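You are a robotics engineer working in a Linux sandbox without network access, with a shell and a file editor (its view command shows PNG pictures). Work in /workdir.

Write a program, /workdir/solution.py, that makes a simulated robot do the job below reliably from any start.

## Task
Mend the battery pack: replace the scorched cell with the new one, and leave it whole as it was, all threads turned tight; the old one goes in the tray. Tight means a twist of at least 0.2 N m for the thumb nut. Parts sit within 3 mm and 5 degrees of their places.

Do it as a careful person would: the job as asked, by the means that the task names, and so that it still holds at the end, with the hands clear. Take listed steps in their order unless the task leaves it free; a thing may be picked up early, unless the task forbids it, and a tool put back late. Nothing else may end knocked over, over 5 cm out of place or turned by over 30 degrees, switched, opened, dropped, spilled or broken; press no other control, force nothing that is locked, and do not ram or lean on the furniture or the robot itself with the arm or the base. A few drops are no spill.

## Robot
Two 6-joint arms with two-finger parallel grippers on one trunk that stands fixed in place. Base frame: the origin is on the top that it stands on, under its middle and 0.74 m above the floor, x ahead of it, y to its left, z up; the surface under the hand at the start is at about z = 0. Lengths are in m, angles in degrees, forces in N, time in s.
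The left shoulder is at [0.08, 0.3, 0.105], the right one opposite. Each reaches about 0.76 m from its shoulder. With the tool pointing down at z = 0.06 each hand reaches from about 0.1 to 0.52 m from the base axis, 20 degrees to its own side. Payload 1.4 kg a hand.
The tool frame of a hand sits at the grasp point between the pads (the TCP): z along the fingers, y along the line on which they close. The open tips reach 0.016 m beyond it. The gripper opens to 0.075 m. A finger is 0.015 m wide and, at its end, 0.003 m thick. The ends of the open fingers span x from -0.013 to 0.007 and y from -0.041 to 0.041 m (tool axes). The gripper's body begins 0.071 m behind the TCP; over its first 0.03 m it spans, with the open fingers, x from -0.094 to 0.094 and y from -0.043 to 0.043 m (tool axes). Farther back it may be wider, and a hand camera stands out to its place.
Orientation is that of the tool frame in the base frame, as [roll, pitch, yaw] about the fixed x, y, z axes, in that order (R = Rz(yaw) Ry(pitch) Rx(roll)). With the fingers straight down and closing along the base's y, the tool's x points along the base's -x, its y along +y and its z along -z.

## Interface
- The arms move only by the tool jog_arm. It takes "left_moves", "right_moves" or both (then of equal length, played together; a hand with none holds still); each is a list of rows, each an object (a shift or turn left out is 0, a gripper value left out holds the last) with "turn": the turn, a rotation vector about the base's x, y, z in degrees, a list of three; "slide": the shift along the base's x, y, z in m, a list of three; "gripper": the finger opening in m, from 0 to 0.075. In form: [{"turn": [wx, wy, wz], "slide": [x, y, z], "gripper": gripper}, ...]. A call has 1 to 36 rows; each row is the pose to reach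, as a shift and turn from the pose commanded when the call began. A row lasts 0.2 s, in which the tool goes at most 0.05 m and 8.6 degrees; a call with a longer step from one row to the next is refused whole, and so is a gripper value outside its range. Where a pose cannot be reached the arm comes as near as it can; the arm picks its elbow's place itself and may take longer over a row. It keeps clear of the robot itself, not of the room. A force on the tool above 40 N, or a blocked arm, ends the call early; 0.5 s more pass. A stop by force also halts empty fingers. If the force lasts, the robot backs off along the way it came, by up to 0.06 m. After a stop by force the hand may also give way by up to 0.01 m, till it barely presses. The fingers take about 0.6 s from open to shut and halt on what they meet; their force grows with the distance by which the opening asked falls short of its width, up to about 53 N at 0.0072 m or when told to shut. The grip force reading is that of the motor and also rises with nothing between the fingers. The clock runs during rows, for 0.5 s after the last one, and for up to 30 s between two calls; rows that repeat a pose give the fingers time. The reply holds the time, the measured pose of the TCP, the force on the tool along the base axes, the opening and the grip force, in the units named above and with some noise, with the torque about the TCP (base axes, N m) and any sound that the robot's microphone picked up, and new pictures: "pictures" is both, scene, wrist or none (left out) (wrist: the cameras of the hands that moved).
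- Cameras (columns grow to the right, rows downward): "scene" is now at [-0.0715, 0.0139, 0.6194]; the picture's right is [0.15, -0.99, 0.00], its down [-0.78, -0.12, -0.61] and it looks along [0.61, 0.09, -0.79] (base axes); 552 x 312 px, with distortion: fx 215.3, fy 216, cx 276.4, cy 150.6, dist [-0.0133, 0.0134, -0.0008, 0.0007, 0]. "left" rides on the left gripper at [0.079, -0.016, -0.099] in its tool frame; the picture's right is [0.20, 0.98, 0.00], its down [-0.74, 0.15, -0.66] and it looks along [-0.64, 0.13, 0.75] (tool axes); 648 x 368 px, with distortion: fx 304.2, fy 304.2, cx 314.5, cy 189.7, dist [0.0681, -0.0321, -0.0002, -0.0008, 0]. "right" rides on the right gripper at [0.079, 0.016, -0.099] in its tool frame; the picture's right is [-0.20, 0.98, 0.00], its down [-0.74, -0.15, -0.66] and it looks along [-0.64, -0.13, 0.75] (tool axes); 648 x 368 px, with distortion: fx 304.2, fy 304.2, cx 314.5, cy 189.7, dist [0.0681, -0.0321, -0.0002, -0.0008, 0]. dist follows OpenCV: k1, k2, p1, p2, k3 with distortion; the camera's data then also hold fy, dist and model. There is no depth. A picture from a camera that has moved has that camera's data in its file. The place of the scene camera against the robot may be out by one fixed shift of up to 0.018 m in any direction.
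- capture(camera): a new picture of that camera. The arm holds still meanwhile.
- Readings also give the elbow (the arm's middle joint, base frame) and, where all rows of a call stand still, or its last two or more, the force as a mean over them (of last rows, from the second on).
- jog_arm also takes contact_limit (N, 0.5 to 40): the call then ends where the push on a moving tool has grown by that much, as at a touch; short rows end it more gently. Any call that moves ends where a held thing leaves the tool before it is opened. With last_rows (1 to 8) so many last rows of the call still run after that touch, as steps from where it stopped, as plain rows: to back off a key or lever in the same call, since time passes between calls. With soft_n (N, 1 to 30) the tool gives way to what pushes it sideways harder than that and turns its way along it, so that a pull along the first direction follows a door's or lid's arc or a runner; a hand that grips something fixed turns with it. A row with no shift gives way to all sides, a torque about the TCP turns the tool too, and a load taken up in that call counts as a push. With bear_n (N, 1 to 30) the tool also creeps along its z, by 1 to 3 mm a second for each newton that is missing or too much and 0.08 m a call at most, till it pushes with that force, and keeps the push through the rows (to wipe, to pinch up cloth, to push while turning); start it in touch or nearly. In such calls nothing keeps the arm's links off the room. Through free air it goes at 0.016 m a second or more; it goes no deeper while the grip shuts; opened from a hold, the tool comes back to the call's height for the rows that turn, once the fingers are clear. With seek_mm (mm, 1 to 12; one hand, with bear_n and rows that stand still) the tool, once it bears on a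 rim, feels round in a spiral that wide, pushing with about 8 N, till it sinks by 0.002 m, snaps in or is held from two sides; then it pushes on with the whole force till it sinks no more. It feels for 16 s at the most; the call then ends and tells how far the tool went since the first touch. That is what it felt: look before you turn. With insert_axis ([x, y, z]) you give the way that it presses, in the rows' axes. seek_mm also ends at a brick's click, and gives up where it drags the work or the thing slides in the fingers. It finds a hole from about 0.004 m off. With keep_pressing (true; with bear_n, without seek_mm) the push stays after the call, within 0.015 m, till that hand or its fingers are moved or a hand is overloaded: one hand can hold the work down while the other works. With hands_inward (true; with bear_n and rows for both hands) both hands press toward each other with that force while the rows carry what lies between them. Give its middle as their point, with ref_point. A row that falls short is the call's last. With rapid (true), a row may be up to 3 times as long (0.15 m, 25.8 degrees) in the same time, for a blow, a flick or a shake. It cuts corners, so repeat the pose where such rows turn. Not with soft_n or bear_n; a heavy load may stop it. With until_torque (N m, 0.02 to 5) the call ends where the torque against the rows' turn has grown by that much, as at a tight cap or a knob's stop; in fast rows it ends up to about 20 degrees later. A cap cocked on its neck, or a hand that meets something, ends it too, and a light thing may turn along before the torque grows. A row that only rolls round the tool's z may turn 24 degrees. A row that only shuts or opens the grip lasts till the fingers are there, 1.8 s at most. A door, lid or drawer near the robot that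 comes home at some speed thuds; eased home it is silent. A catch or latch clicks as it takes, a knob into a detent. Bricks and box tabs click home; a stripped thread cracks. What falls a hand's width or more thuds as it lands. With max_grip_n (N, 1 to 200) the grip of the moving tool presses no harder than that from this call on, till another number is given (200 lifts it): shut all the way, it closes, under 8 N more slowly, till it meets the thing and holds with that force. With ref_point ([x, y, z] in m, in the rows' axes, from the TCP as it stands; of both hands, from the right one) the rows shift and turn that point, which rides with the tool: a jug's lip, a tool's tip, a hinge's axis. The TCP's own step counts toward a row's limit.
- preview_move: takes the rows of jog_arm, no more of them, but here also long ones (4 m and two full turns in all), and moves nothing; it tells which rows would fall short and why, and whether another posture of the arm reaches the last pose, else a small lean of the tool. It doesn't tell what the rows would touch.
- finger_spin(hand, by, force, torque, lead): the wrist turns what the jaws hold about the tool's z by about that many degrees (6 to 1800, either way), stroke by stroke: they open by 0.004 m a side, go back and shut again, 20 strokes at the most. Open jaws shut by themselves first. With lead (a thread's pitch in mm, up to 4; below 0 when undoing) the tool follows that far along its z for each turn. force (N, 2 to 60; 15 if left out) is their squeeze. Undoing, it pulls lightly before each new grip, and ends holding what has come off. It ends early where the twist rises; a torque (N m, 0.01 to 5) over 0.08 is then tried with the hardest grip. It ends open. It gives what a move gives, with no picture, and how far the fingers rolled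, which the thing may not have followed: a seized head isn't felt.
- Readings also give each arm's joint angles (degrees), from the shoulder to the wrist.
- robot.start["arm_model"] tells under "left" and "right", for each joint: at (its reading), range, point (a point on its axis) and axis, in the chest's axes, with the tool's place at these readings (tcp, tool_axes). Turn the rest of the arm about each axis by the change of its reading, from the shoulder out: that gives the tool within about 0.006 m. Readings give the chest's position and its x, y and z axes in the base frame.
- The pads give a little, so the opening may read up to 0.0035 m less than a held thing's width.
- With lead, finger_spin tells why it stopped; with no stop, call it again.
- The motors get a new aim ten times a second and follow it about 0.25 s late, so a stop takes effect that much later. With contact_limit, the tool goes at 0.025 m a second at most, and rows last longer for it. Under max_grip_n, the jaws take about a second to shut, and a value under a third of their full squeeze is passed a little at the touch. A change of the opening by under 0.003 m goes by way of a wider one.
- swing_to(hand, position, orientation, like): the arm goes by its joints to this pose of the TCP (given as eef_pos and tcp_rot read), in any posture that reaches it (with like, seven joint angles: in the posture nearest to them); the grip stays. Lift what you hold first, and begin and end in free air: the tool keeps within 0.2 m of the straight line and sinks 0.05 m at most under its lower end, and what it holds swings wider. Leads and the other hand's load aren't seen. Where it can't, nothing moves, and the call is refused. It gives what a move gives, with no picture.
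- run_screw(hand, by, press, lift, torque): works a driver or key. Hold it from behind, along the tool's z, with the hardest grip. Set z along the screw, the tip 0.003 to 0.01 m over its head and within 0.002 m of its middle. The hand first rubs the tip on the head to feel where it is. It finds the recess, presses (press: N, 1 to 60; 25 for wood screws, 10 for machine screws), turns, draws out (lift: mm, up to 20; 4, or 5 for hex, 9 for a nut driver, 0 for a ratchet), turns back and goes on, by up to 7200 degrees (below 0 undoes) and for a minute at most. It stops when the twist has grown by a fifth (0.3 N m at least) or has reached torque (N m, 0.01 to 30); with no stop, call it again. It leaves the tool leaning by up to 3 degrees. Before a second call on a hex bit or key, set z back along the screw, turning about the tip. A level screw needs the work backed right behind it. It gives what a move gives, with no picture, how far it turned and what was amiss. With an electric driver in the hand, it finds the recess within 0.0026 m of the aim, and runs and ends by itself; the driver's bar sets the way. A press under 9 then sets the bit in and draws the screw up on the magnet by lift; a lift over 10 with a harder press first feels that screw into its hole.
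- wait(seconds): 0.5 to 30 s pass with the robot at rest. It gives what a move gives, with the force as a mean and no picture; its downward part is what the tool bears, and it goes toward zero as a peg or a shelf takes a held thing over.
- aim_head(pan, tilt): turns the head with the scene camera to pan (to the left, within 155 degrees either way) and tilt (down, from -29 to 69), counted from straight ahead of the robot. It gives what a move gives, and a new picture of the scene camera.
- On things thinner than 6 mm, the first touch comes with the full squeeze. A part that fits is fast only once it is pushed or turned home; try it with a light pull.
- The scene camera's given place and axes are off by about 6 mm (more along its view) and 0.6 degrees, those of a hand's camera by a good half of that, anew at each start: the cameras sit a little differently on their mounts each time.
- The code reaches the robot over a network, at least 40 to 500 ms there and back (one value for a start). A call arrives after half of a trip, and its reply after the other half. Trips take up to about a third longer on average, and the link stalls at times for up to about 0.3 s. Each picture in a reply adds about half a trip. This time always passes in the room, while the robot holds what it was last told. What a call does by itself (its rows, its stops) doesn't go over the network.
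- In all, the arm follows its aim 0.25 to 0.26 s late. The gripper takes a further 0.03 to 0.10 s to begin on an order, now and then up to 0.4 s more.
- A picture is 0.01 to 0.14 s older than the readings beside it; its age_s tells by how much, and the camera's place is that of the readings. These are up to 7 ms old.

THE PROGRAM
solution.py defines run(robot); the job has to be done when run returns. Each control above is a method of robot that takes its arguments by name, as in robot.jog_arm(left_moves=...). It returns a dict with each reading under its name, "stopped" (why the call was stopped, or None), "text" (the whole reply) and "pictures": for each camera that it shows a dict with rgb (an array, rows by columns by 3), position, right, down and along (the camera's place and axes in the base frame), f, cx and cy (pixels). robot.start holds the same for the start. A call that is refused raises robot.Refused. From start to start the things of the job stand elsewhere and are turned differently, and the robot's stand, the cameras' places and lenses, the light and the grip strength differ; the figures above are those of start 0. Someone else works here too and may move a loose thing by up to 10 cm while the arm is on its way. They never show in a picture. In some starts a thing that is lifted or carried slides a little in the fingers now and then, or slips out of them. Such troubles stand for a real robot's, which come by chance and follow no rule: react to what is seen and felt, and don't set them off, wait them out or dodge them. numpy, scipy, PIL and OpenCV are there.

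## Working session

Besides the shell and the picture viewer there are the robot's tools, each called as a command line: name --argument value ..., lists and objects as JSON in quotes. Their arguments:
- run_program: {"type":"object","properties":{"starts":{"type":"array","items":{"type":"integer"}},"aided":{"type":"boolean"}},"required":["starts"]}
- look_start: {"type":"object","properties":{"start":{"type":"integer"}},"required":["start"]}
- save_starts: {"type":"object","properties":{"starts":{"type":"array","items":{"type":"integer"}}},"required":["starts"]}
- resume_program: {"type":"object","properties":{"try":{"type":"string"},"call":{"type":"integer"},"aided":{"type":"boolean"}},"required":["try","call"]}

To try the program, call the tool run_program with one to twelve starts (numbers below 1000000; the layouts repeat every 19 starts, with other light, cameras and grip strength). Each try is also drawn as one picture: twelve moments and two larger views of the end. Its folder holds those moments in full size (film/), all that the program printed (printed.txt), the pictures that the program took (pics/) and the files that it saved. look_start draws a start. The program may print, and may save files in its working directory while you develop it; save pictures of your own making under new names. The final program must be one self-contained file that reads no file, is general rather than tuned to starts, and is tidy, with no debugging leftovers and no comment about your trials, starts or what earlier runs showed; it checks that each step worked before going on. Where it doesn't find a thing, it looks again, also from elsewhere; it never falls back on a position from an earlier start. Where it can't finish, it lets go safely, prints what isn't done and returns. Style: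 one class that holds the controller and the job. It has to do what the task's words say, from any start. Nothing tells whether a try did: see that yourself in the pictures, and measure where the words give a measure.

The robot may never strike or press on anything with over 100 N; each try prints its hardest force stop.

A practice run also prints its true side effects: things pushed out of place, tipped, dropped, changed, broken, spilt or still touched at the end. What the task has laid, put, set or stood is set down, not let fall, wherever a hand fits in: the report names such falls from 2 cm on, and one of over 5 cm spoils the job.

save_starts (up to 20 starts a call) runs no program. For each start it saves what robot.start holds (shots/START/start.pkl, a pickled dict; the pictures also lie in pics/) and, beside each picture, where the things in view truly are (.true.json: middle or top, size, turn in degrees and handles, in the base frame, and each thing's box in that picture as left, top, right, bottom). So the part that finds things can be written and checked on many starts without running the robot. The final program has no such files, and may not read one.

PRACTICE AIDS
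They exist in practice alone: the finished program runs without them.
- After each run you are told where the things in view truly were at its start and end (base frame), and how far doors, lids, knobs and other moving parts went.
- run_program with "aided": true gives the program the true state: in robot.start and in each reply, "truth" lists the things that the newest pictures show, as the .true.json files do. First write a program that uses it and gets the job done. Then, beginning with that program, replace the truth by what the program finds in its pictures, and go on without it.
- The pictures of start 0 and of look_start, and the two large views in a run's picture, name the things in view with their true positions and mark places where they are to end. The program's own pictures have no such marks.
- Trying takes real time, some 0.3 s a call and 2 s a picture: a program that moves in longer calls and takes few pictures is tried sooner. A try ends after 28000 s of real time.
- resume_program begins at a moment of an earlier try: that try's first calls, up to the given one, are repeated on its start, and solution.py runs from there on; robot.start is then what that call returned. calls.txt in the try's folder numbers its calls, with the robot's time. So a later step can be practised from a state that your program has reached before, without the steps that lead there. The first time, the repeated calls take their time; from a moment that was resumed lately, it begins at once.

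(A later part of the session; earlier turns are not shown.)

```bash
cd /workdir && cat src/ctrl.py src/devbase.py tmp/mk.py tmp/e1.py tmp/dev.py tmp/mont.py
```

```text
def finger_edges(gap):
    """The outline of both fingers' ends as the hand's camera sees it, in the tool's frame."""
    points, ways = [], []
    for side in (-1, 1):
        corners = (FINGER + [0, gap / 2, 0]) * [1, side, 1]
        for first, count in ((0, 30), (1, 5), (3, 16), (4, 24)):
            span = corners[first + 1] - corners[first]
            points.append(corners[first] + np.linspace(0.12, 0.88, count)[:, None] * span)
            ways.append(np.tile(-side * span / np.linalg.norm(span), (count, 1)))
    points = np.vstack(points)
    return Record(points=points, ways=np.vstack(ways),
                  paints=np.repeat([[TABLE], [BLACK]], len(points), 1))


class Trouble(Exception):
    """A step that can't be done as things stand."""


class PackMender:
    """Drives one arm, by sight of its hand camera, through the exchange of the cell."""

    def __init__(self, robot):
        self.robot = robot
        self.reply = robot.start
        self.pack = None
        self.use("right")

    # ------------------------------------------------------------ the arm

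    def use(self, side):
        """Takes this arm as the working one, knowing nothing yet of its errors."""
        self.side = side
        self.foot = np.array(self.reply["chest position"]) + [0.06, 0.3 if side == "left" else -0.3, 0]
        self.offsets, self.play = np.zeros(6), np.zeros(6)
        self.doubt = np.diag(np.r_[np.radians([0.01, 2, 2, 2, 2, 3]), 0.05, 0.05, 0.5] ** 2)
        self.mount, self.mount_doubt = None, np.diag(spread(4, 4, 4, 0.4, 0.4, 0.4) ** 2)

    def call(self, control, **arguments):
        self.reply = {**self.reply, **getattr(self.robot, control)(**arguments)}
        return self.reply

    def reading(self, name):
        return self.reply[f"{self.side}_{name}"]

    def read_tool(self):
        return pose(self.reading("eef_pos"),
                    Rotation.from_euler("xyz", self.reading("tcp_rot"), degrees=True).as_matrix())

    def joints(self):
        return backward(self.foot, self.read_tool())

    def tool(self):
        """Where the tool truly is, as far as the pictures have told."""
        return forward(self.foot, self.joints() + self.offsets + self.play)[0]

    def joints_for(self, tool):
        return backward(self.foot, tool) - self.offsets - self.play

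    def reaches(self, *tools, margin=0.0):
        return all(slack(self.joints_for(tool)) > margin for tool in tools)

    def follow(self, path, grip=None, **options):
        """Plays joint angles as rows, each led by the joints' friction; the last row eases off."""
        now = self.joints()
        path = np.array(path)
        steps = np.diff(path, axis=0, prepend=[now])
        lead = FRICTION * np.tanh(steps * len(path) ** 0.5 / np.radians(0.12))
        aims = list(path + lead) + [path[-1] + lead[-1], path[-1]]
        start = forward(self.foot, now)[0]
        shifts = np.array([difference(forward(self.foot, aim)[0], start) for aim in aims])
        done = np.zeros(6)
        for first in range(0, len(shifts), 36):
            rows = []
            for shift in shifts[first:first + 36]:
                turn = rotvec(rotation(shift[3:]) @ rotation(done[3:]).T)
                rows.append({"slide": (shift[:3] - done[:3]).tolist(), "turn": np.degrees(turn).tolist()})
                if grip is not None:
                    rows[-1]["gripper"] = grip
            done = shift
            self.call("jog_arm", **{f"{self.side}_moves": rows}, **options)
            if self.reply["stopped"]:
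                return False
        return True

    def move(self, *goals, pace=0.025, swing=False, **options):
        """Takes the tool through these frames: on straight lines, or with swing by the joints."""
        path, tool = [], self.tool()
        for goal in goals:
            if not self.reaches(goal, margin=-2):
                raise Trouble("a place is out of the arm's reach")
            step = difference(goal, tool)
            begin, end = self.joints_for(tool), self.joints_for(goal)
            count = max(np.linalg.norm(step[:3]) / pace, np.linalg.norm(step[3:]) / np.radians(6), 1)
            line = [self.joints_for(nudged(tool, step * k)) for k in np.linspace(0, 1, int(np.ceil(count)) + 1)[1:]]
            if swing or min(map(slack, line)) < -2 or np.abs(np.diff([begin] + line, axis=0)).max() > 0.4:
                arc = [forward(self.foot, q)[0] for q in np.linspace(begin, end, 13)]
                steps = np.array([difference(b, a) for a, b in zip(arc, arc[1:])])
                count = 12 * max(np.linalg.norm(steps[:, :3], axis=1).max() / pace,
                                 np.linalg.norm(steps[:, 3:], axis=1).max() / np.radians(6), 1 / 12)
                line = list(np.linspace(begin, end, int(np.ceil(count)) + 1)[1:])
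            path += line
            tool = goal
        return self.follow(path, **options)

    def settle(self, goal, within=0.7 * MM, tries=3):
        """Works off what friction has left between the tool and its goal."""
        for _ in range(tries):
            miss = difference(goal, self.tool())
            if np.linalg.norm(miss[:3]) < within and np.linalg.norm(miss[3:]) < within / 0.08:
                break
            self.move(goal)

    def grip(self, width, force=200):
        self.call("jog_arm", **{f"{self.side}_moves": [{"gripper": width}] * 2}, max_grip_n=force)
        return self.reading("finger_gap")

    # ------------------------------------------------------------ the hand's camera

    def look(self, calibrate=False):
        """A picture of the hand's camera, with the fingers masked out."""
        picture = self.call("capture", camera=self.side)["pictures"][self.side]
        gap = self.reading("finger_gap")
        if self.mount is None:
            self.mount = inverse(self.read_tool()) @ camera_frame(picture)
        view = develop(picture, self.mount)
        if calibrate:
            self.calibrate(view, gap)
        hidden = np.zeros(view.seen.shape, np.uint8)
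        mirror = -1 if self.side == "left" else 1
        hulls = [(hull + [0, gap / 2, 0]) * [1, side, 1] for side in (-1, 1)
                 for hull in (FINGER[:5], np.vstack([FINGER[[0, 4, 5]], FINGER_ROOT]))]
        for hull in hulls + [(CARRIAGE - [0, gap / 2, 0]) * [1, mirror, 1]]:
            cv2.fillConvexPoly(hidden, cv2.convexHull(np.rint(project(view, hull)).astype(np.int32)), 1)
        view.seen &= cv2.dilate(hidden, np.ones((3, 3))) == 0
        view.frame = self.tool() @ self.mount
        return view

    def calibrate(self, view, gap):
        """Learns from the fingers' outline how the camera sits on the hand."""
        found = fit(view, None, np.eye(4), self.mount_doubt, edges=finger_edges(gap),
                    reaches=(26, 18, 12, 8, 5, 3, 2, 2))
        if found.support > 0.6:
            self.mount = view.frame = inverse(found.frame) @ self.mount
            self.mount_doubt = np.linalg.inv(np.linalg.inv(self.mount_doubt) + found.certainty)

    def register(self, view, found):
        """Kalman step: a fit of the pack corrects the joints' offsets and the pack's place."""
        joints = self.joints()
        seen = inverse(view.frame) @ found.frame
        state = np.zeros(15)
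        prior = np.zeros((15, 15))
        prior[:9, :9], prior[9:, 9:] = self.doubt, np.diag(PLAY ** 2)
        noise = np.linalg.inv(found.certainty + np.diag(spread(20, 20, 20, 9, 9, 9) ** -2))
        for _ in range(3):
            tool, axes, points = forward(self.foot, joints + self.offsets + state[:6] + state[9:])
            pack = nudged(self.pack, np.r_[state[6:8], 0, 0, 0, state[8]])
            turns = -np.vstack([np.cross(axes, pack[:3, 3] - points).T, axes.T])
            slopes = np.hstack([turns, np.eye(6)[:, [0, 1, 5]], turns])
            miss = difference(tool @ self.mount @ seen, pack) + slopes @ state
            gain = prior @ slopes.T @ np.linalg.inv(slopes @ prior @ slopes.T + noise)
            state = gain @ miss
        self.doubt = (prior - gain @ slopes @ prior)[:9, :9]
        self.offsets, self.play = self.offsets + state[:6], state[9:]
        self.pack = nudged(self.pack, np.r_[state[6:8], 0, 0, 0, state[8]])
        view.frame = self.tool() @ self.mount

    def unsettle(self, shift, turn):
        """The pack may have moved by about so much."""
        self.doubt[6:, 6:] += np.diag([shift, shift, np.radians(turn)]) ** 2


import pickle, time, os
np.set_printoptions(precision=2, suppress=True, linewidth=200)
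def show(d): return np.r_[d[:3]*1000,np.degrees(d[3:])].round(1)
class Dev(PackMender):
    def __init__(s, robot):
        s.log=[]; s.views=[]; s.n=0
        super().__init__(robot)
    def call(s, control, **k):
        r=super().call(control, **k); s.n+=1
        extra=[l for l in r['text'].split('\n') if not l.startswith(('left_','right_','chest','head','time_s','taken')) and 'joints allow' not in l and 'truth' not in l[:10]]
        if extra or r['stopped']: print('   !!',s.n,r['stopped'],extra)
        s.log.append((s.n,control,k,{a:b for a,b in r.items() if a not in('pictures','text')}))
        return r
    def st(s,tag=''):
        t=s.tool(); print('#%d t=%.0f'%(s.n,s.reply['time_s']),tag,'tool',(t[:3,3]*1000).round(1),'F',s.reading('contact_force'),s.reading('ft_torque'),'gap',s.reading('finger_gap'),s.reading('grasp_force'))
    def move(s,*g,**k):
        r=super().move(*g,**k); print('#%d'%s.n,'move miss',show(difference(g[-1],s.tool()))); return r
    def look(s,*a,**k):
        v=super().look(*a,**k); p=s.reply['pictures'][s.side]
        s.views.append(dict(n=s.n,pic=dict(p),seen=np.packbits(v.seen),frame=v.frame.copy(),mount=s.mount.copy(),pack=s.pack,joints=s.joints(),gap=s.reading('finger_gap'),side=s.side,truth=s.reply.get('truth'),offsets=s.offsets.copy()))
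        return v
    def truth(s,*names):
        for t in s.reply.get('truth',[]):
            if t['name'] in names: print('    truth',t['name'],t['centre'],t['yaw'],t['tilt'])
    def state(s): return {k:v for k,v in s.__dict__.items() if k not in('robot','reply','log','views')}
    def save(s): pickle.dump(dict(log=s.log,views=s.views,state=s.state()),open('log.pkl','wb'))
    def spot(s,shape,span=0.012,**k):
        v=s.look(**k); shape=np.array(shape)
        st,sc=search(v,shape,s.pack,span,np.radians([-4,0,4]) if span>0.012 else (0,))
        f=fit(v,shape,s.pack,spread(10,10,6,3,3,4),start=st)
        print('#%d'%s.n,'spot',round(sc,2),round(f.support,2),f.count,show(difference(f.frame,s.pack)),end=' ')
        if f.support>0.5: s.register(v,f)
        print('off',np.degrees(s.offsets),'play',np.degrees(s.play),'pack',s.pack[:2,3]*1000,np.degrees(heading(s.pack)).round(1))
        s.truth('pack base'); return v
# mk.py experiment.py [run dir whose state to embed]
import sys,pickle,base64
s=''.join(open(f'/workdir/src/{f}.py').read() for f in('geom','kin','model','shapes','vision','ctrl','devbase'))
if len(sys.argv)>2:
    st=pickle.load(open(sys.argv[2]+'/log.pkl','rb'))['state']
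    s+='\nimport base64\nSTATE=pickle.loads(base64.b64decode(%r))\n'%base64.b64encode(pickle.dumps(st)); print('resume at call',st['n'])
s+=open(sys.argv[1]).read()+'''
def run(robot):
    s=Dev(robot)
    if 'STATE' in globals(): s.__dict__.update(STATE)
    try: job(s)
    except Exception:
        import traceback; print(traceback.format_exc())
    finally: s.save()
'''
open('/workdir/solution.py','w').write(s)
def job(s):
    s.pack=flat(0.293,-0.233,np.radians(-94)); ALL=BASE+STUDS+SPACER+BOARD+NUTS+CELLS
    at=lambda x,y,z,yaw: s.pack@downward(np.array([x,y,z])*MM,np.radians(yaw))
    s.look(calibrate=True)
    s.move(downward([0.37,-0.29,0.14],0),at(0,-10,140,90),swing=True)
    s.spot(ALL,0.03,calibrate=True)
    s.move(at(-40,0,135,150),swing=True); s.spot(ALL)
    s.move(at(60,0,135,30),swing=True); s.spot(ALL)
    s.move(at(-82,0,120,90),swing=True,grip=0.04); s.spot(ALL)
    s.move(at(-82,0,108,90)); s.settle(at(-82,0,108,90)); s.spot(ALL)
    s.move(at(-82,0,96,90)); s.settle(at(-82,0,96,90)); s.spot(ALL); s.st()
    s.grip(0,15); s.st('gripped')
    s.call('finger_spin',hand='right',by=-360,lead=-1.0); s.st('spun'); s.unsettle(0.003,3)
    s.spot(ALL); s.truth('thumb nut')
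import pickle,sys,time
for f in ('geom','kin','model','shapes','vision'): exec(open(f'/workdir/src/{f}.py').read())
def camframe(p): return pose(p['position'],Rotation.from_matrix(np.c_[p['right'],p['down'],p['along']]).as_matrix())
def toolframe(r,h): return pose(r[h+'_eef_pos'],Rotation.from_euler('xyz',r[h+'_tcp_rot'],degrees=True).as_matrix())
def draw(view,res,sc=2,crop=None):
    im=(np.clip(view.rgb*0.6,0,1)**0.8*255).astype(np.uint8)[:,:,::-1].copy(); im[~view.seen]=(im[~view.seen]*0.7+[50,0,0]).astype(np.uint8)
    im=cv2.resize(im,None,fx=sc,fy=sc,interpolation=cv2.INTER_CUBIC)
    for r in res:
        if not hasattr(r,'edges'): continue
        px=project(view,apply(r.frame,r.edges.points))
        for p,s,m in zip(px,r.sure,r.miss):
            c=(0,255,255) if s>0.15 and abs(m)<1 else (255,0,255)
            cv2.circle(im,(int(((p[0]+.5)*sc-.5)*8),int(((p[1]+.5)*sc-.5)*8)),6,c,-1,cv2.LINE_AA,3)
    return im[::-1,::-1]
def grid(ims,cols,out='/workdir/tmp/m.png'):
    H=max(i.shape[0] for i in ims);W=max(i.shape[1] for i in ims)
    ims=[cv2.copyMakeBorder(np.ascontiguousarray(i),0,H-i.shape[0],0,W-i.shape[1],0) for i in ims]
    while len(ims)%cols: ims.append(np.zeros_like(ims[0]))
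    cv2.imwrite(out,np.vstack([np.hstack(ims[i:i+cols]) for i in range(0,len(ims),cols)]))
np.set_printoptions(precision=2,suppress=True,linewidth=170)
def show(d): return np.r_[d[:3]*1000,np.degrees(d[3:])].round(2)
def bundle(views,frames,build,par,free,iters=4,reaches=(4,3,2,2),others=None):
    """build(par)->shape (or list per view); refine par[free] and the frames"""
    par=dict(par); frames=list(frames)
    for it in range(iters):
        n=len(free); H=np.eye(n)/2.0**2; g=np.zeros(n); fits=[]
        for k,v in enumerate(views):
            sh=np.array(build(par,k)); f=fit(v,sh,frames[k],spread(10,10,10,5,5,5),reaches=(reaches[it],)*2,others=others[k] if others else ()); frames[k]=f.frame; fits.append(f)
            if f.count<30: continue
            e=f.edges; S=sh[e.solids]
            c=np.c_[S[:,:2],S[:,4]]; h=np.c_[S[:,2:4],S[:,5]-S[:,4]]; u=(e.points-c)/h
            now=project(v,apply(f.frame,e.points)); miss=((f.goal-now)*f.across).sum(1)
            Jp=[]
            for name in free:
                q=dict(par); q[name]+=0.01; S=np.array(build(q,k))[e.solids]
                pts=np.c_[S[:,:2],S[:,4]]+u*np.c_[S[:,2:4],S[:,5]-S[:,4]]
                Jp.append(((project(v,apply(f.frame,pts))-now)*f.across).sum(1)/0.01)
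            Jp=np.array(Jp).T
            Jf=np.stack([((project(v,apply(nudged(f.frame,1e-5*d),e.points))-now)*f.across).sum(1)/1e-5 for d in np.eye(6)],1)
            w=f.sure*(1-(miss/(reaches[it]+0.3)).clip(-1,1)**2)**2
            A=Jf.T@(w[:,None]*Jf)+np.eye(6)*1e2; B=Jf.T@(w[:,None]*Jp)
            H+=Jp.T@(w[:,None]*Jp)-B.T@np.linalg.solve(A,B); g+=Jp.T@(w*miss)-B.T@np.linalg.solve(A,Jf.T@(w*miss))
        d=np.linalg.solve(H,g)
        for name,x in zip(free,d): par[name]+=x
        print('it',it,'support',np.round([f.support for f in fits],2))
    sd=np.sqrt(np.diag(np.linalg.inv(H)))
    print(', '.join(f'{n}={par[n]:.2f}({s:.2f})' for n,s in zip(free,sd)))
    return par,fits
import sys, cv2, numpy as np
# usage: mont.py out cols scale rot180 files...
out,cols,sc,rot=sys.argv[1],int(sys.argv[2]),float(sys.argv[3]),int(sys.argv[4])
ims=[]
for f in sys.argv[5:]:
    im=cv2.imread(f)
    if rot: im=im[::-1,::-1].copy()
    im=cv2.resize(im,None,fx=sc,fy=sc,interpolation=cv2.INTER_CUBIC if sc>1 else cv2.INTER_AREA)
    cv2.putText(im,f.split('/')[-1][:-4],(3,14),0,0.5,(0,255,255),1)
    ims.append(im)
H=max(i.shape[0] for i in ims);W=max(i.shape[1] for i in ims)
ims=[cv2.copyMakeBorder(i,0,H-i.shape[0],0,W-i.shape[1],0) for i in ims]
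while len(ims)%cols: ims.append(np.zeros_like(ims[0]))
cv2.imwrite(out,np.vstack([np.hstack(ims[i:i+cols]) for i in range(0,len(ims),cols)]))
```

```bash
cd /workdir && ls -R runs/006_start16 && cat runs/006_start16/printed.txt && cat runs/006_start16/calls.txt | cut -c1-220 && python3 - <<'E'
import pickle
d=pickle.load(open('runs/006_start16/log.pkl','rb'))
for n,c,k,r in d['log']:
    print(n,c,r.get('time_s'),r.get('right_joint angles'),r.get('right_contact_force'),r.get('right_ft_torque'))
E
```

```text
runs/006_start16:
calls.txt
film
film.png
log.pkl
pics
printed.txt
solution.py

runs/006_start16/film:
00_0s.png
01_8s.png
02_8s.png
03_14s.png
04_21s.png
05_21s.png
06_26s.png
07_26s.png
08_34s.png
09_82s.png
10_82s.png
11_83s.png

runs/006_start16/pics:
000_left.json
000_left.png
000_right.json
000_right.png
000_scene.json
000_scene.png
001_right.json
001_right.png
003_right.json
003_right.png
006_right.json
006_right.png
009_right.json
009_right.png
011_right.json
011_right.png
016_right.json
016_right.png
022_right.json
022_right.png
027_right.json
027_right.png
#2 move miss [ 2.2  0.2  1.3 -0.2 -0.5  0. ]
#3 spot 0.69 0.88 822 [ 5.3  3.1  1.6  0.6 -2.  -3.5] off [ 0.    0.32  0.29  1.45 -0.08 -0.01] play [ 0.    0.01  0.    0.03 -0.   -0.  ] pack [ 286.45 -233.17] -97.5
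    truth pack base [0.293, -0.233, 0.047] -94.0 0
#4 move miss [-1.6 -0.  -0.1 -0.3  0.4  0.2]
#5 spot 0.43 0.95 461 [-5.2  2.7 -0.2  0.4  0.1 -0.1] off [ 0.   -0.05  0.72  1.48 -0.3  -3.02] play [-0.07  0.04  0.    0.01 -0.1  -0.14] pack [ 284.24 -235.35] -94.5
    truth pack base [0.293, -0.233, 0.047] -94.0 0
#6 move miss [ 1.1  0.7 -0.4  0.4 -0.4 -0.4]
#7 spot 0.35 0.86 262 [ 1.8 -3.7 -1.7 -0.3  0.3 -0.1] off [-0.   -0.29  0.87  1.53 -0.26 -3.87] play [ 0.14 -0.15 -0.03  0.09  0.14  0.04] pack [ 284.12 -236.61] -93.7
    truth pack base [0.293, -0.233, 0.047] -94.0 0
#8 move miss [-1.4 -0.9 -0.5 -0.6  0.1  0.5]
#9 spot 0.67 0.92 853 [-0.6  3.   0.6  0.8 -0.2  0.2] off [ 0.   -0.22  0.84  1.62 -0.4  -4.15] play [ 0.07  0.21 -0.11  0.19 -0.26  0.08] pack [ 283.95 -237.17] -93.4
    truth pack base [0.293, -0.233, 0.047] -94.0 0
#10 move miss [ 0.7  1.3  1.8  0.3 -0.6 -0.2]
#11 move miss [ 0.1 -0.7 -0.9 -0.1  0.1 -0.2]
#12 move miss [-0.3  0.3 -0.4  0.   0.1  0.1]
#13 spot 0.68 0.91 876 [-0.2 -0.7  0.  -0.   0.1 -0.1] off [ 0.   -0.14  0.78  1.65 -0.46 -4.21] play [ 0.15  0.11 -0.04  0.09 -0.19  0.04] pack [ 284.19 -237.41] -93.3
    truth pack base [0.293, -0.233, 0.047] -94.0 0
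#14 move miss [-0.  -1.6 -3.7 -0.1  0.3 -0.2]
#15 move miss [-0.5 -0.6 -3.3 -0.2  0.3  0. ]
#16 move miss [-0.6 -0.6 -3.2 -0.2  0.3  0. ]
#17 move miss [-0.5 -0.5 -2.9 -0.3  0.3  0. ]
#18 spot 0.66 0.9 874 [ 0.   0.2 -0.9  0.1 -0.   0. ] off [ 0.   -0.15  0.78  1.71 -0.52 -4.28] play [ 0.16  0.1  -0.2   0.27 -0.21  0.06] pack [ 284.07 -237.72] -93.3
    truth pack base [0.293, -0.233, 0.047] -94.0 0
#18 t=30  tool [ 289.3 -155.4   99.7] F [1.8, 1.6, 9.5] [-0.25, 0.08, -0.02] gap 0.0401 0.1
#19 t=34 gripped tool [ 288.9 -155.2   93.4] F [0.8, -0.3, 4.5] [-0.03, 0.01, -0.01] gap 0.0243 13.7
   !! 20 the arm has no room for the strokes ['fingers rolled: -144.0', 'strokes: 6', 'stopped: the arm has no room for the strokes']
#20 t=82 spun tool [ 285.5 -154.3   93. ] F [0.5, -0.5, 0.4] [0.08, 0.01, -0.22] gap 0.0243 13.8
#21 spot 0.35 0.83 528 [ 1.9  0.1  2.2 -0.2 -0.1  0.6] off [ 0.   -0.26  0.93  1.68 -0.51 -4.21] play [ 0.01  0.09  0.14 -0.12  0.04  0.07] pack [ 284.89 -237.7 ] -92.9
    truth pack base [0.294, -0.235, 0.047] -94.0 0
    truth thumb nut [0.299, -0.154, 0.084] 46.0 0
    truth thumb nut [0.289, -0.317, 0.083] -94.0 0
1 0.2 s capture
2 3.1 s jog_arm
3 3.4 s capture
4 7.6 s jog_arm
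5 7.9 s capture
6 13.8 s jog_arm
7 14.1 s capture
8 17.8 s jog_arm
9 18.2 s capture
10 20.4 s jog_arm
11 21.8 s jog_arm
12 23.2 s jog_arm
13 23.6 s capture
14 25.8 s jog_arm
15 27.2 s jog_arm
16 28.6 s jog_arm
17 30.1 s jog_arm
18 30.4 s capture
19 33.8 s jog_arm
20 82.0 s finger_spin
21 82.3 s capture
1 capture 0.0 [0.4, 25.5, 0.0, 73.6, 81.7, 89.6, 0.8] [-0.1, 0.4, 0.1] [0.02, -0.01, 0.0]
2 jog_arm 3.1 [13.5, 0.4, 0.0, 101.2, 78.8, 89.7, 17.5] [0.4, 0.5, -0.2] [0.03, -0.02, -0.01]
3 capture 3.1 [13.5, 0.4, 0.0, 101.2, 78.8, 89.7, 17.5] [0.4, 0.5, -0.2] [0.03, -0.02, -0.01]
4 jog_arm 7.6 [28.4, 4.4, 0.0, 97.0, 76.0, 89.8, -23.9] [-0.6, -1.7, -0.6] [0.01, -0.03, 0.03]
5 capture 7.6 [28.4, 4.4, 0.0, 97.0, 76.0, 89.8, -23.9] [-0.6, -1.7, -0.6] [0.01, -0.03, 0.03]
6 jog_arm 13.8 [-8.1, -6.6, 0.0, 107.7, 77.0, 90.0, 59.1] [-2.4, -0.6, -2.1] [-0.03, 0.04, 0.09]
7 capture 13.8 [-8.1, -6.6, 0.0, 107.7, 77.0, 90.0, 59.1] [-2.4, -0.6, -2.1] [-0.03, 0.04, 0.09]
8 jog_arm 17.8 [27.0, 8.3, 0.0, 96.3, 73.0, 89.3, 35.2] [2.5, 1.2, 2.0] [-0.02, 0.03, -0.04]
9 capture 17.8 [27.0, 8.3, 0.0, 96.3, 73.0, 89.3, 35.2] [2.5, 1.2, 2.0] [-0.02, 0.03, -0.04]
10 jog_arm 20.4 [27.3, 8.2, 0.0, 99.4, 70.5, 89.4, 34.7] [2.0, 1.1, 0.7] [-0.02, 0.01, -0.01]
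11 jog_arm 21.8 [27.6, 7.8, 0.0, 99.2, 70.3, 89.3, 34.9] [-1.5, -2.2, 0.1] [0.01, -0.03, 0.02]
12 jog_arm 23.2 [27.4, 7.8, 0.0, 99.3, 70.3, 89.4, 35.0] [-1.6, 0.4, -1.1] [0.01, -0.03, -0.02]
13 capture 23.2 [27.4, 7.8, 0.0, 99.3, 70.3, 89.4, 35.0] [-1.6, 0.4, -1.1] [0.01, -0.03, -0.02]
14 jog_arm 25.8 [27.6, 7.9, 0.0, 101.2, 68.1, 89.4, 35.1] [2.9, 0.8, 3.2] [-0.12, 0.04, 0.05]
15 jog_arm 27.2 [27.4, 7.9, 0.0, 101.2, 68.1, 89.3, 35.0] [-0.4, 0.6, 3.7] [-0.14, 0.03, 0.04]
16 jog_arm 28.6 [27.3, 7.9, 0.0, 101.3, 68.0, 89.3, 35.0] [4.1, 1.8, 7.3] [-0.23, 0.06, -0.02]
17 jog_arm 30.1 [27.3, 7.8, 0.0, 101.4, 67.9, 89.3, 35.0] [1.8, 1.6, 9.5] [-0.25, 0.08, -0.02]
18 capture 30.1 [27.3, 7.8, 0.0, 101.4, 67.9, 89.3, 35.0] [1.8, 1.6, 9.5] [-0.25, 0.08, -0.02]
19 jog_arm 33.8 [27.4, 8.3, 0.0, 102.4, 66.8, 89.3, 35.0] [0.8, -0.3, 4.5] [-0.03, 0.01, -0.01]
20 finger_spin 82.0 [41.1, -4.2, 0.0, 115.3, 68.0, 89.5, -115.5] [0.5, -0.5, 0.4] [0.08, 0.01, -0.22]
21 capture 82.0 [41.1, -4.2, 0.0, 115.3, 68.0, 89.5, -115.5] [0.5, -0.5, 0.4] [0.08, 0.01, -0.22]
```

```bash
cd /workdir && python3 tmp/mont.py tmp/m.png 2 1.3 1 runs/006_start16/pics/011_right.png runs/006_start16/pics/016_right.png runs/006_start16/pics/022_right.png runs/006_start16/pics/027_right.png
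```

```text
(no output)
```

View /workdir/tmp/m.png

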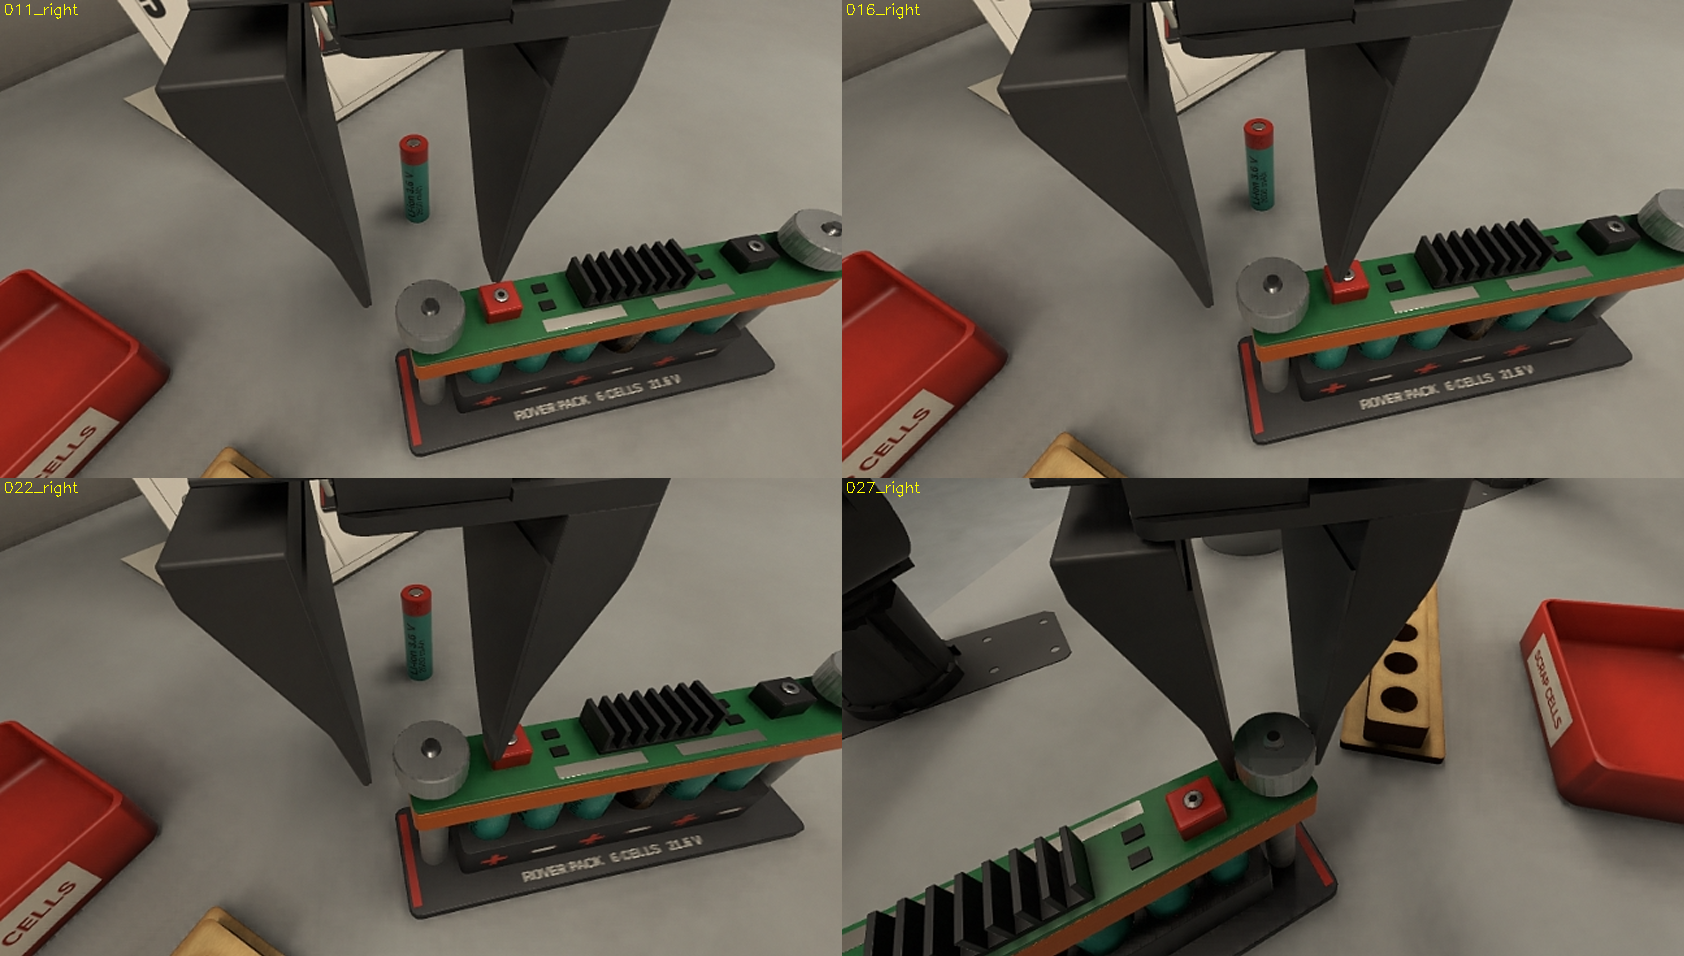

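View /workdir/runs/006_start16/film.png

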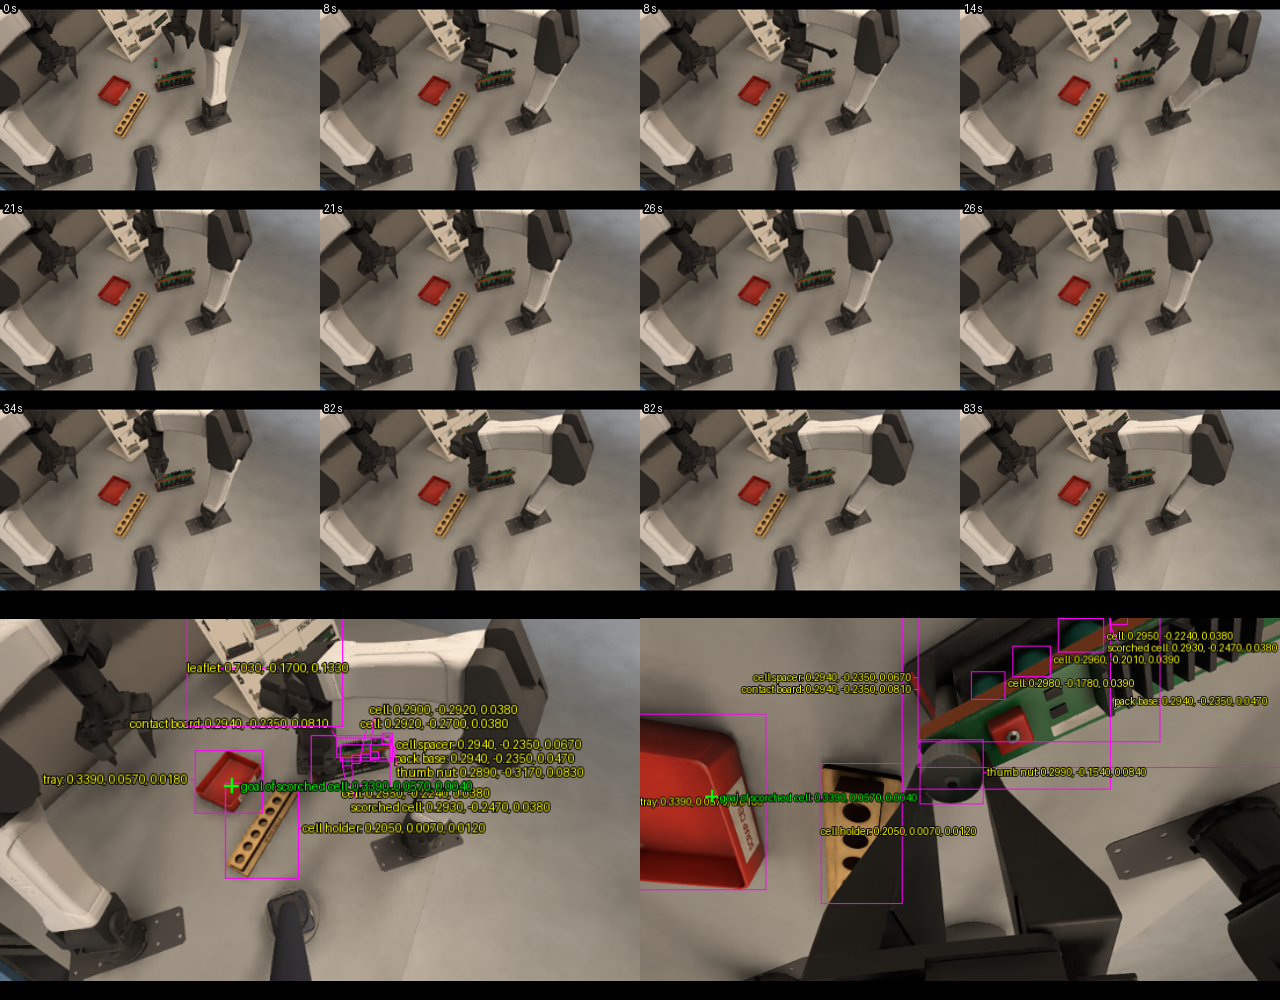

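```bash
cd /workdir && python3 - <<'E'
import json,glob
d=json.load(open(glob.glob('shots/16/pics/*scene.true.json')[0]))
print(json.dumps(d)[:3000])
E
cat > tmp/map.py <<'E'
import json,glob,cv2,numpy as np
def things(n):
    out={}
    for f in glob.glob(f'/workdir/shots/{n}/pics/*.true.json'):
        d=json.load(open(f)); d=d['things'] if isinstance(d,dict) else d
        for t in d: out[(t['name'],tuple(t.get('centre',t.get('top'))))]=t
    return list(out.values())
S=330
def px(p): return (int(200-p[1]*S),int(300-p[0]*S))
def canvas(n):
    im=np.full((330,400,3),235,np.uint8)
    for y in (0.3,-0.3):
        for r in (0.05,0.16,0.40): cv2.circle(im,px((0.06,y)),int(r*S),(170,170,170),1)
    for t in things(n):
        c=t.get('centre',t.get('top')); a=np.radians(t['yaw']); R=np.array([[np.cos(a),-np.sin(a)],[np.sin(a),np.cos(a)]])
        P=np.array([[1,1],[1,-1],[-1,-1],[-1,1]])*np.array(t['size'][:2])/2@R.T+c[:2]
        col={'tray':(0,0,220),'leaflet':(120,120,120),'cell holder':(60,160,200),'pack base':(0,0,0),'new cell':(200,160,0)}.get(t['name'])
        if col is None:
            if t['name'] in('cell','scorched cell','thumb nut','cell spacer','contact board'): continue
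            col=(255,0,255); print(n,t['name'],c,t['size'])
        cv2.polylines(im,[np.array([px(p) for p in P])],True,col,2)
        if t['name']=='pack base': cv2.circle(im,px(c[:2]-R[:,0]*0.09),4,(0,0,255),-1)
    cv2.putText(im,str(n),(5,20),0,0.7,(0,0,0),2); cv2.rectangle(im,(0,0),(399,329),(0,0,0),1)
    return im
if __name__=='__main__':
    ims=[canvas(n) for n in range(19)]+[np.zeros((330,400,3),np.uint8)]
    cv2.imwrite('/workdir/tmp/m.png',np.vstack([np.hstack(ims[i:i+5]) for i in range(0,20,5)]))
E
python3 tmp/map.py
```

```text
{"time_s": 0.0, "things": [{"name": "pack base", "centre": [0.293, -0.233, 0.047], "size": [0.196, 0.052, 0.094], "yaw": -94.0, "tilt": 0, "foot_top_z": [0.0, 0.094], "box": [267, 101, 335, 142]}, {"name": "cell", "centre": [0.297, -0.176, 0.038], "size": [0.018, 0.018, 0.065], "yaw": -94.0, "tilt": 0, "foot_top_z": [0.006, 0.071], "box": [280, 123, 286, 130]}, {"name": "cell", "centre": [0.295, -0.199, 0.038], "size": [0.018, 0.018, 0.065], "yaw": -94.0, "tilt": 180, "foot_top_z": [0.006, 0.071], "box": [287, 122, 294, 127]}, {"name": "cell", "centre": [0.294, -0.222, 0.038], "size": [0.018, 0.018, 0.065], "yaw": -94.0, "tilt": 0, "foot_top_z": [0.006, 0.071], "box": [295, 120, 302, 126]}, {"name": "cell", "centre": [0.427, -0.178, 0.033], "size": [0.018, 0.018, 0.065], "yaw": 152.0, "tilt": 0, "foot_top_z": [0.0, 0.065], "box": [266, 83, 271, 102]}, {"name": "cell", "centre": [0.291, -0.268, 0.038], "size": [0.018, 0.018, 0.065], "yaw": -94.0, "tilt": 0, "foot_top_z": [0.006, 0.071], "box": [310, 117, 318, 122]}, {"name": "cell", "centre": [0.289, -0.291, 0.038], "size": [0.018, 0.018, 0.065], "yaw": -94.0, "tilt": 180, "foot_top_z": [0.006, 0.071], "box": [318, 115, 325, 121]}, {"name": "cell spacer", "centre": [0.293, -0.233,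 0.067], "size": [0.182, 0.027, 0.012], "yaw": -94.0, "tilt": 0, "foot_top_z": [0.061, 0.073], "box": [270, 110, 337, 127]}, {"name": "contact board", "centre": [0.293, -0.233, 0.081], "size": [0.182, 0.027, 0.015], "yaw": -94.0, "tilt": 0, "foot_top_z": [0.073, 0.088], "box": [271, 102, 337, 123]}, {"name": "thumb nut", "centre": [0.299, -0.151, 0.083], "size": [0.025, 0.025, 0.015], "yaw": -94.0, "tilt": 0, "foot_top_z": [0.076, 0.091], "box": [269, 112, 279, 122]}, {"name": "thumb nut", "centre": [0.288, -0.315, 0.083], "size": [0.025, 0.025, 0.015], "yaw": -94.0, "tilt": 0, "foot_top_z": [0.076, 0.091], "box": [328, 98, 338, 108]}, {"name": "scorched cell", "centre": [0.292, -0.245, 0.038], "size": [0.018, 0.018, 0.065], "yaw": -94.0, "tilt": 180, "foot_top_z": [0.006, 0.071], "box": [303, 118, 310, 124]}, {"name": "pack scrap", "top": [0.339, 0.057, 0.004], "size": [0.124, 0.094], "yaw": -45.0}, {"name": "tray", "centre": [0.339, 0.057, 0.018], "size": [0.13, 0.1, 0.035], "yaw": -45.0, "tilt": 0, "foot_top_z": [0.0, 0.035], "box": [168, 113, 226, 167]}, {"name": "cell holder", "centre": [0.205, 0.007, 0.012], "size": [0.224, 0.056, 0.024], "yaw": -45.0, "tilt": 0, "foot_top_z": [0.0, 0.024], "box": [194, 141, 257, 223]}, {"name": "leaflet", "centre": [0.703, -0.17, 0.133], "size": [0.42, 0.193, 0.265], "yaw": -53.0, "tilt": 0, "foot_top_z": [0.0, 0.265], "box": [161, -12, 295, 92]}]}
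0 pack scrap [0.415, 0.207, 0.004] [0.124, 0.094]
1 pack scrap [0.552, 0.297, 0.004] [0.124, 0.094]
2 pack scrap [0.304, 0.021, 0.004] [0.124, 0.094]
3 pack scrap [0.304, 0.021, 0.004] [0.124, 0.094]
4 pack scrap [0.331, -0.008, 0.004] [0.124, 0.094]
5 pack scrap [0.481, 0.085, 0.004] [0.124, 0.094]
6 pack scrap [0.304, 0.021, 0.004] [0.124, 0.094]
7 pack scrap [0.339, 0.057, 0.004] [0.124, 0.094]
8 pack scrap [0.395, 0.078, 0.004] [0.124, 0.094]
9 pack scrap [0.313, -0.016, 0.004] [0.124, 0.094]
10 pack scrap [0.396, -0.014, 0.004] [0.124, 0.094]
11 pack scrap [0.332, -0.023, 0.004] [0.124, 0.094]
12 pack scrap [0.552, 0.156, 0.004] [0.124, 0.094]
13 pack scrap [0.339, 0.057, 0.004] [0.124, 0.094]
14 pack scrap [0.343, 0.001, 0.004] [0.124, 0.094]
15 pack scrap [0.407, -0.159, 0.004] [0.124, 0.094]
16 pack scrap [0.339, 0.057, 0.004] [0.124, 0.094]
17 pack scrap [0.43, 0.15, 0.004] [0.124, 0.094]
18 pack scrap [0.552, 0.156, 0.004] [0.124, 0.094]
```

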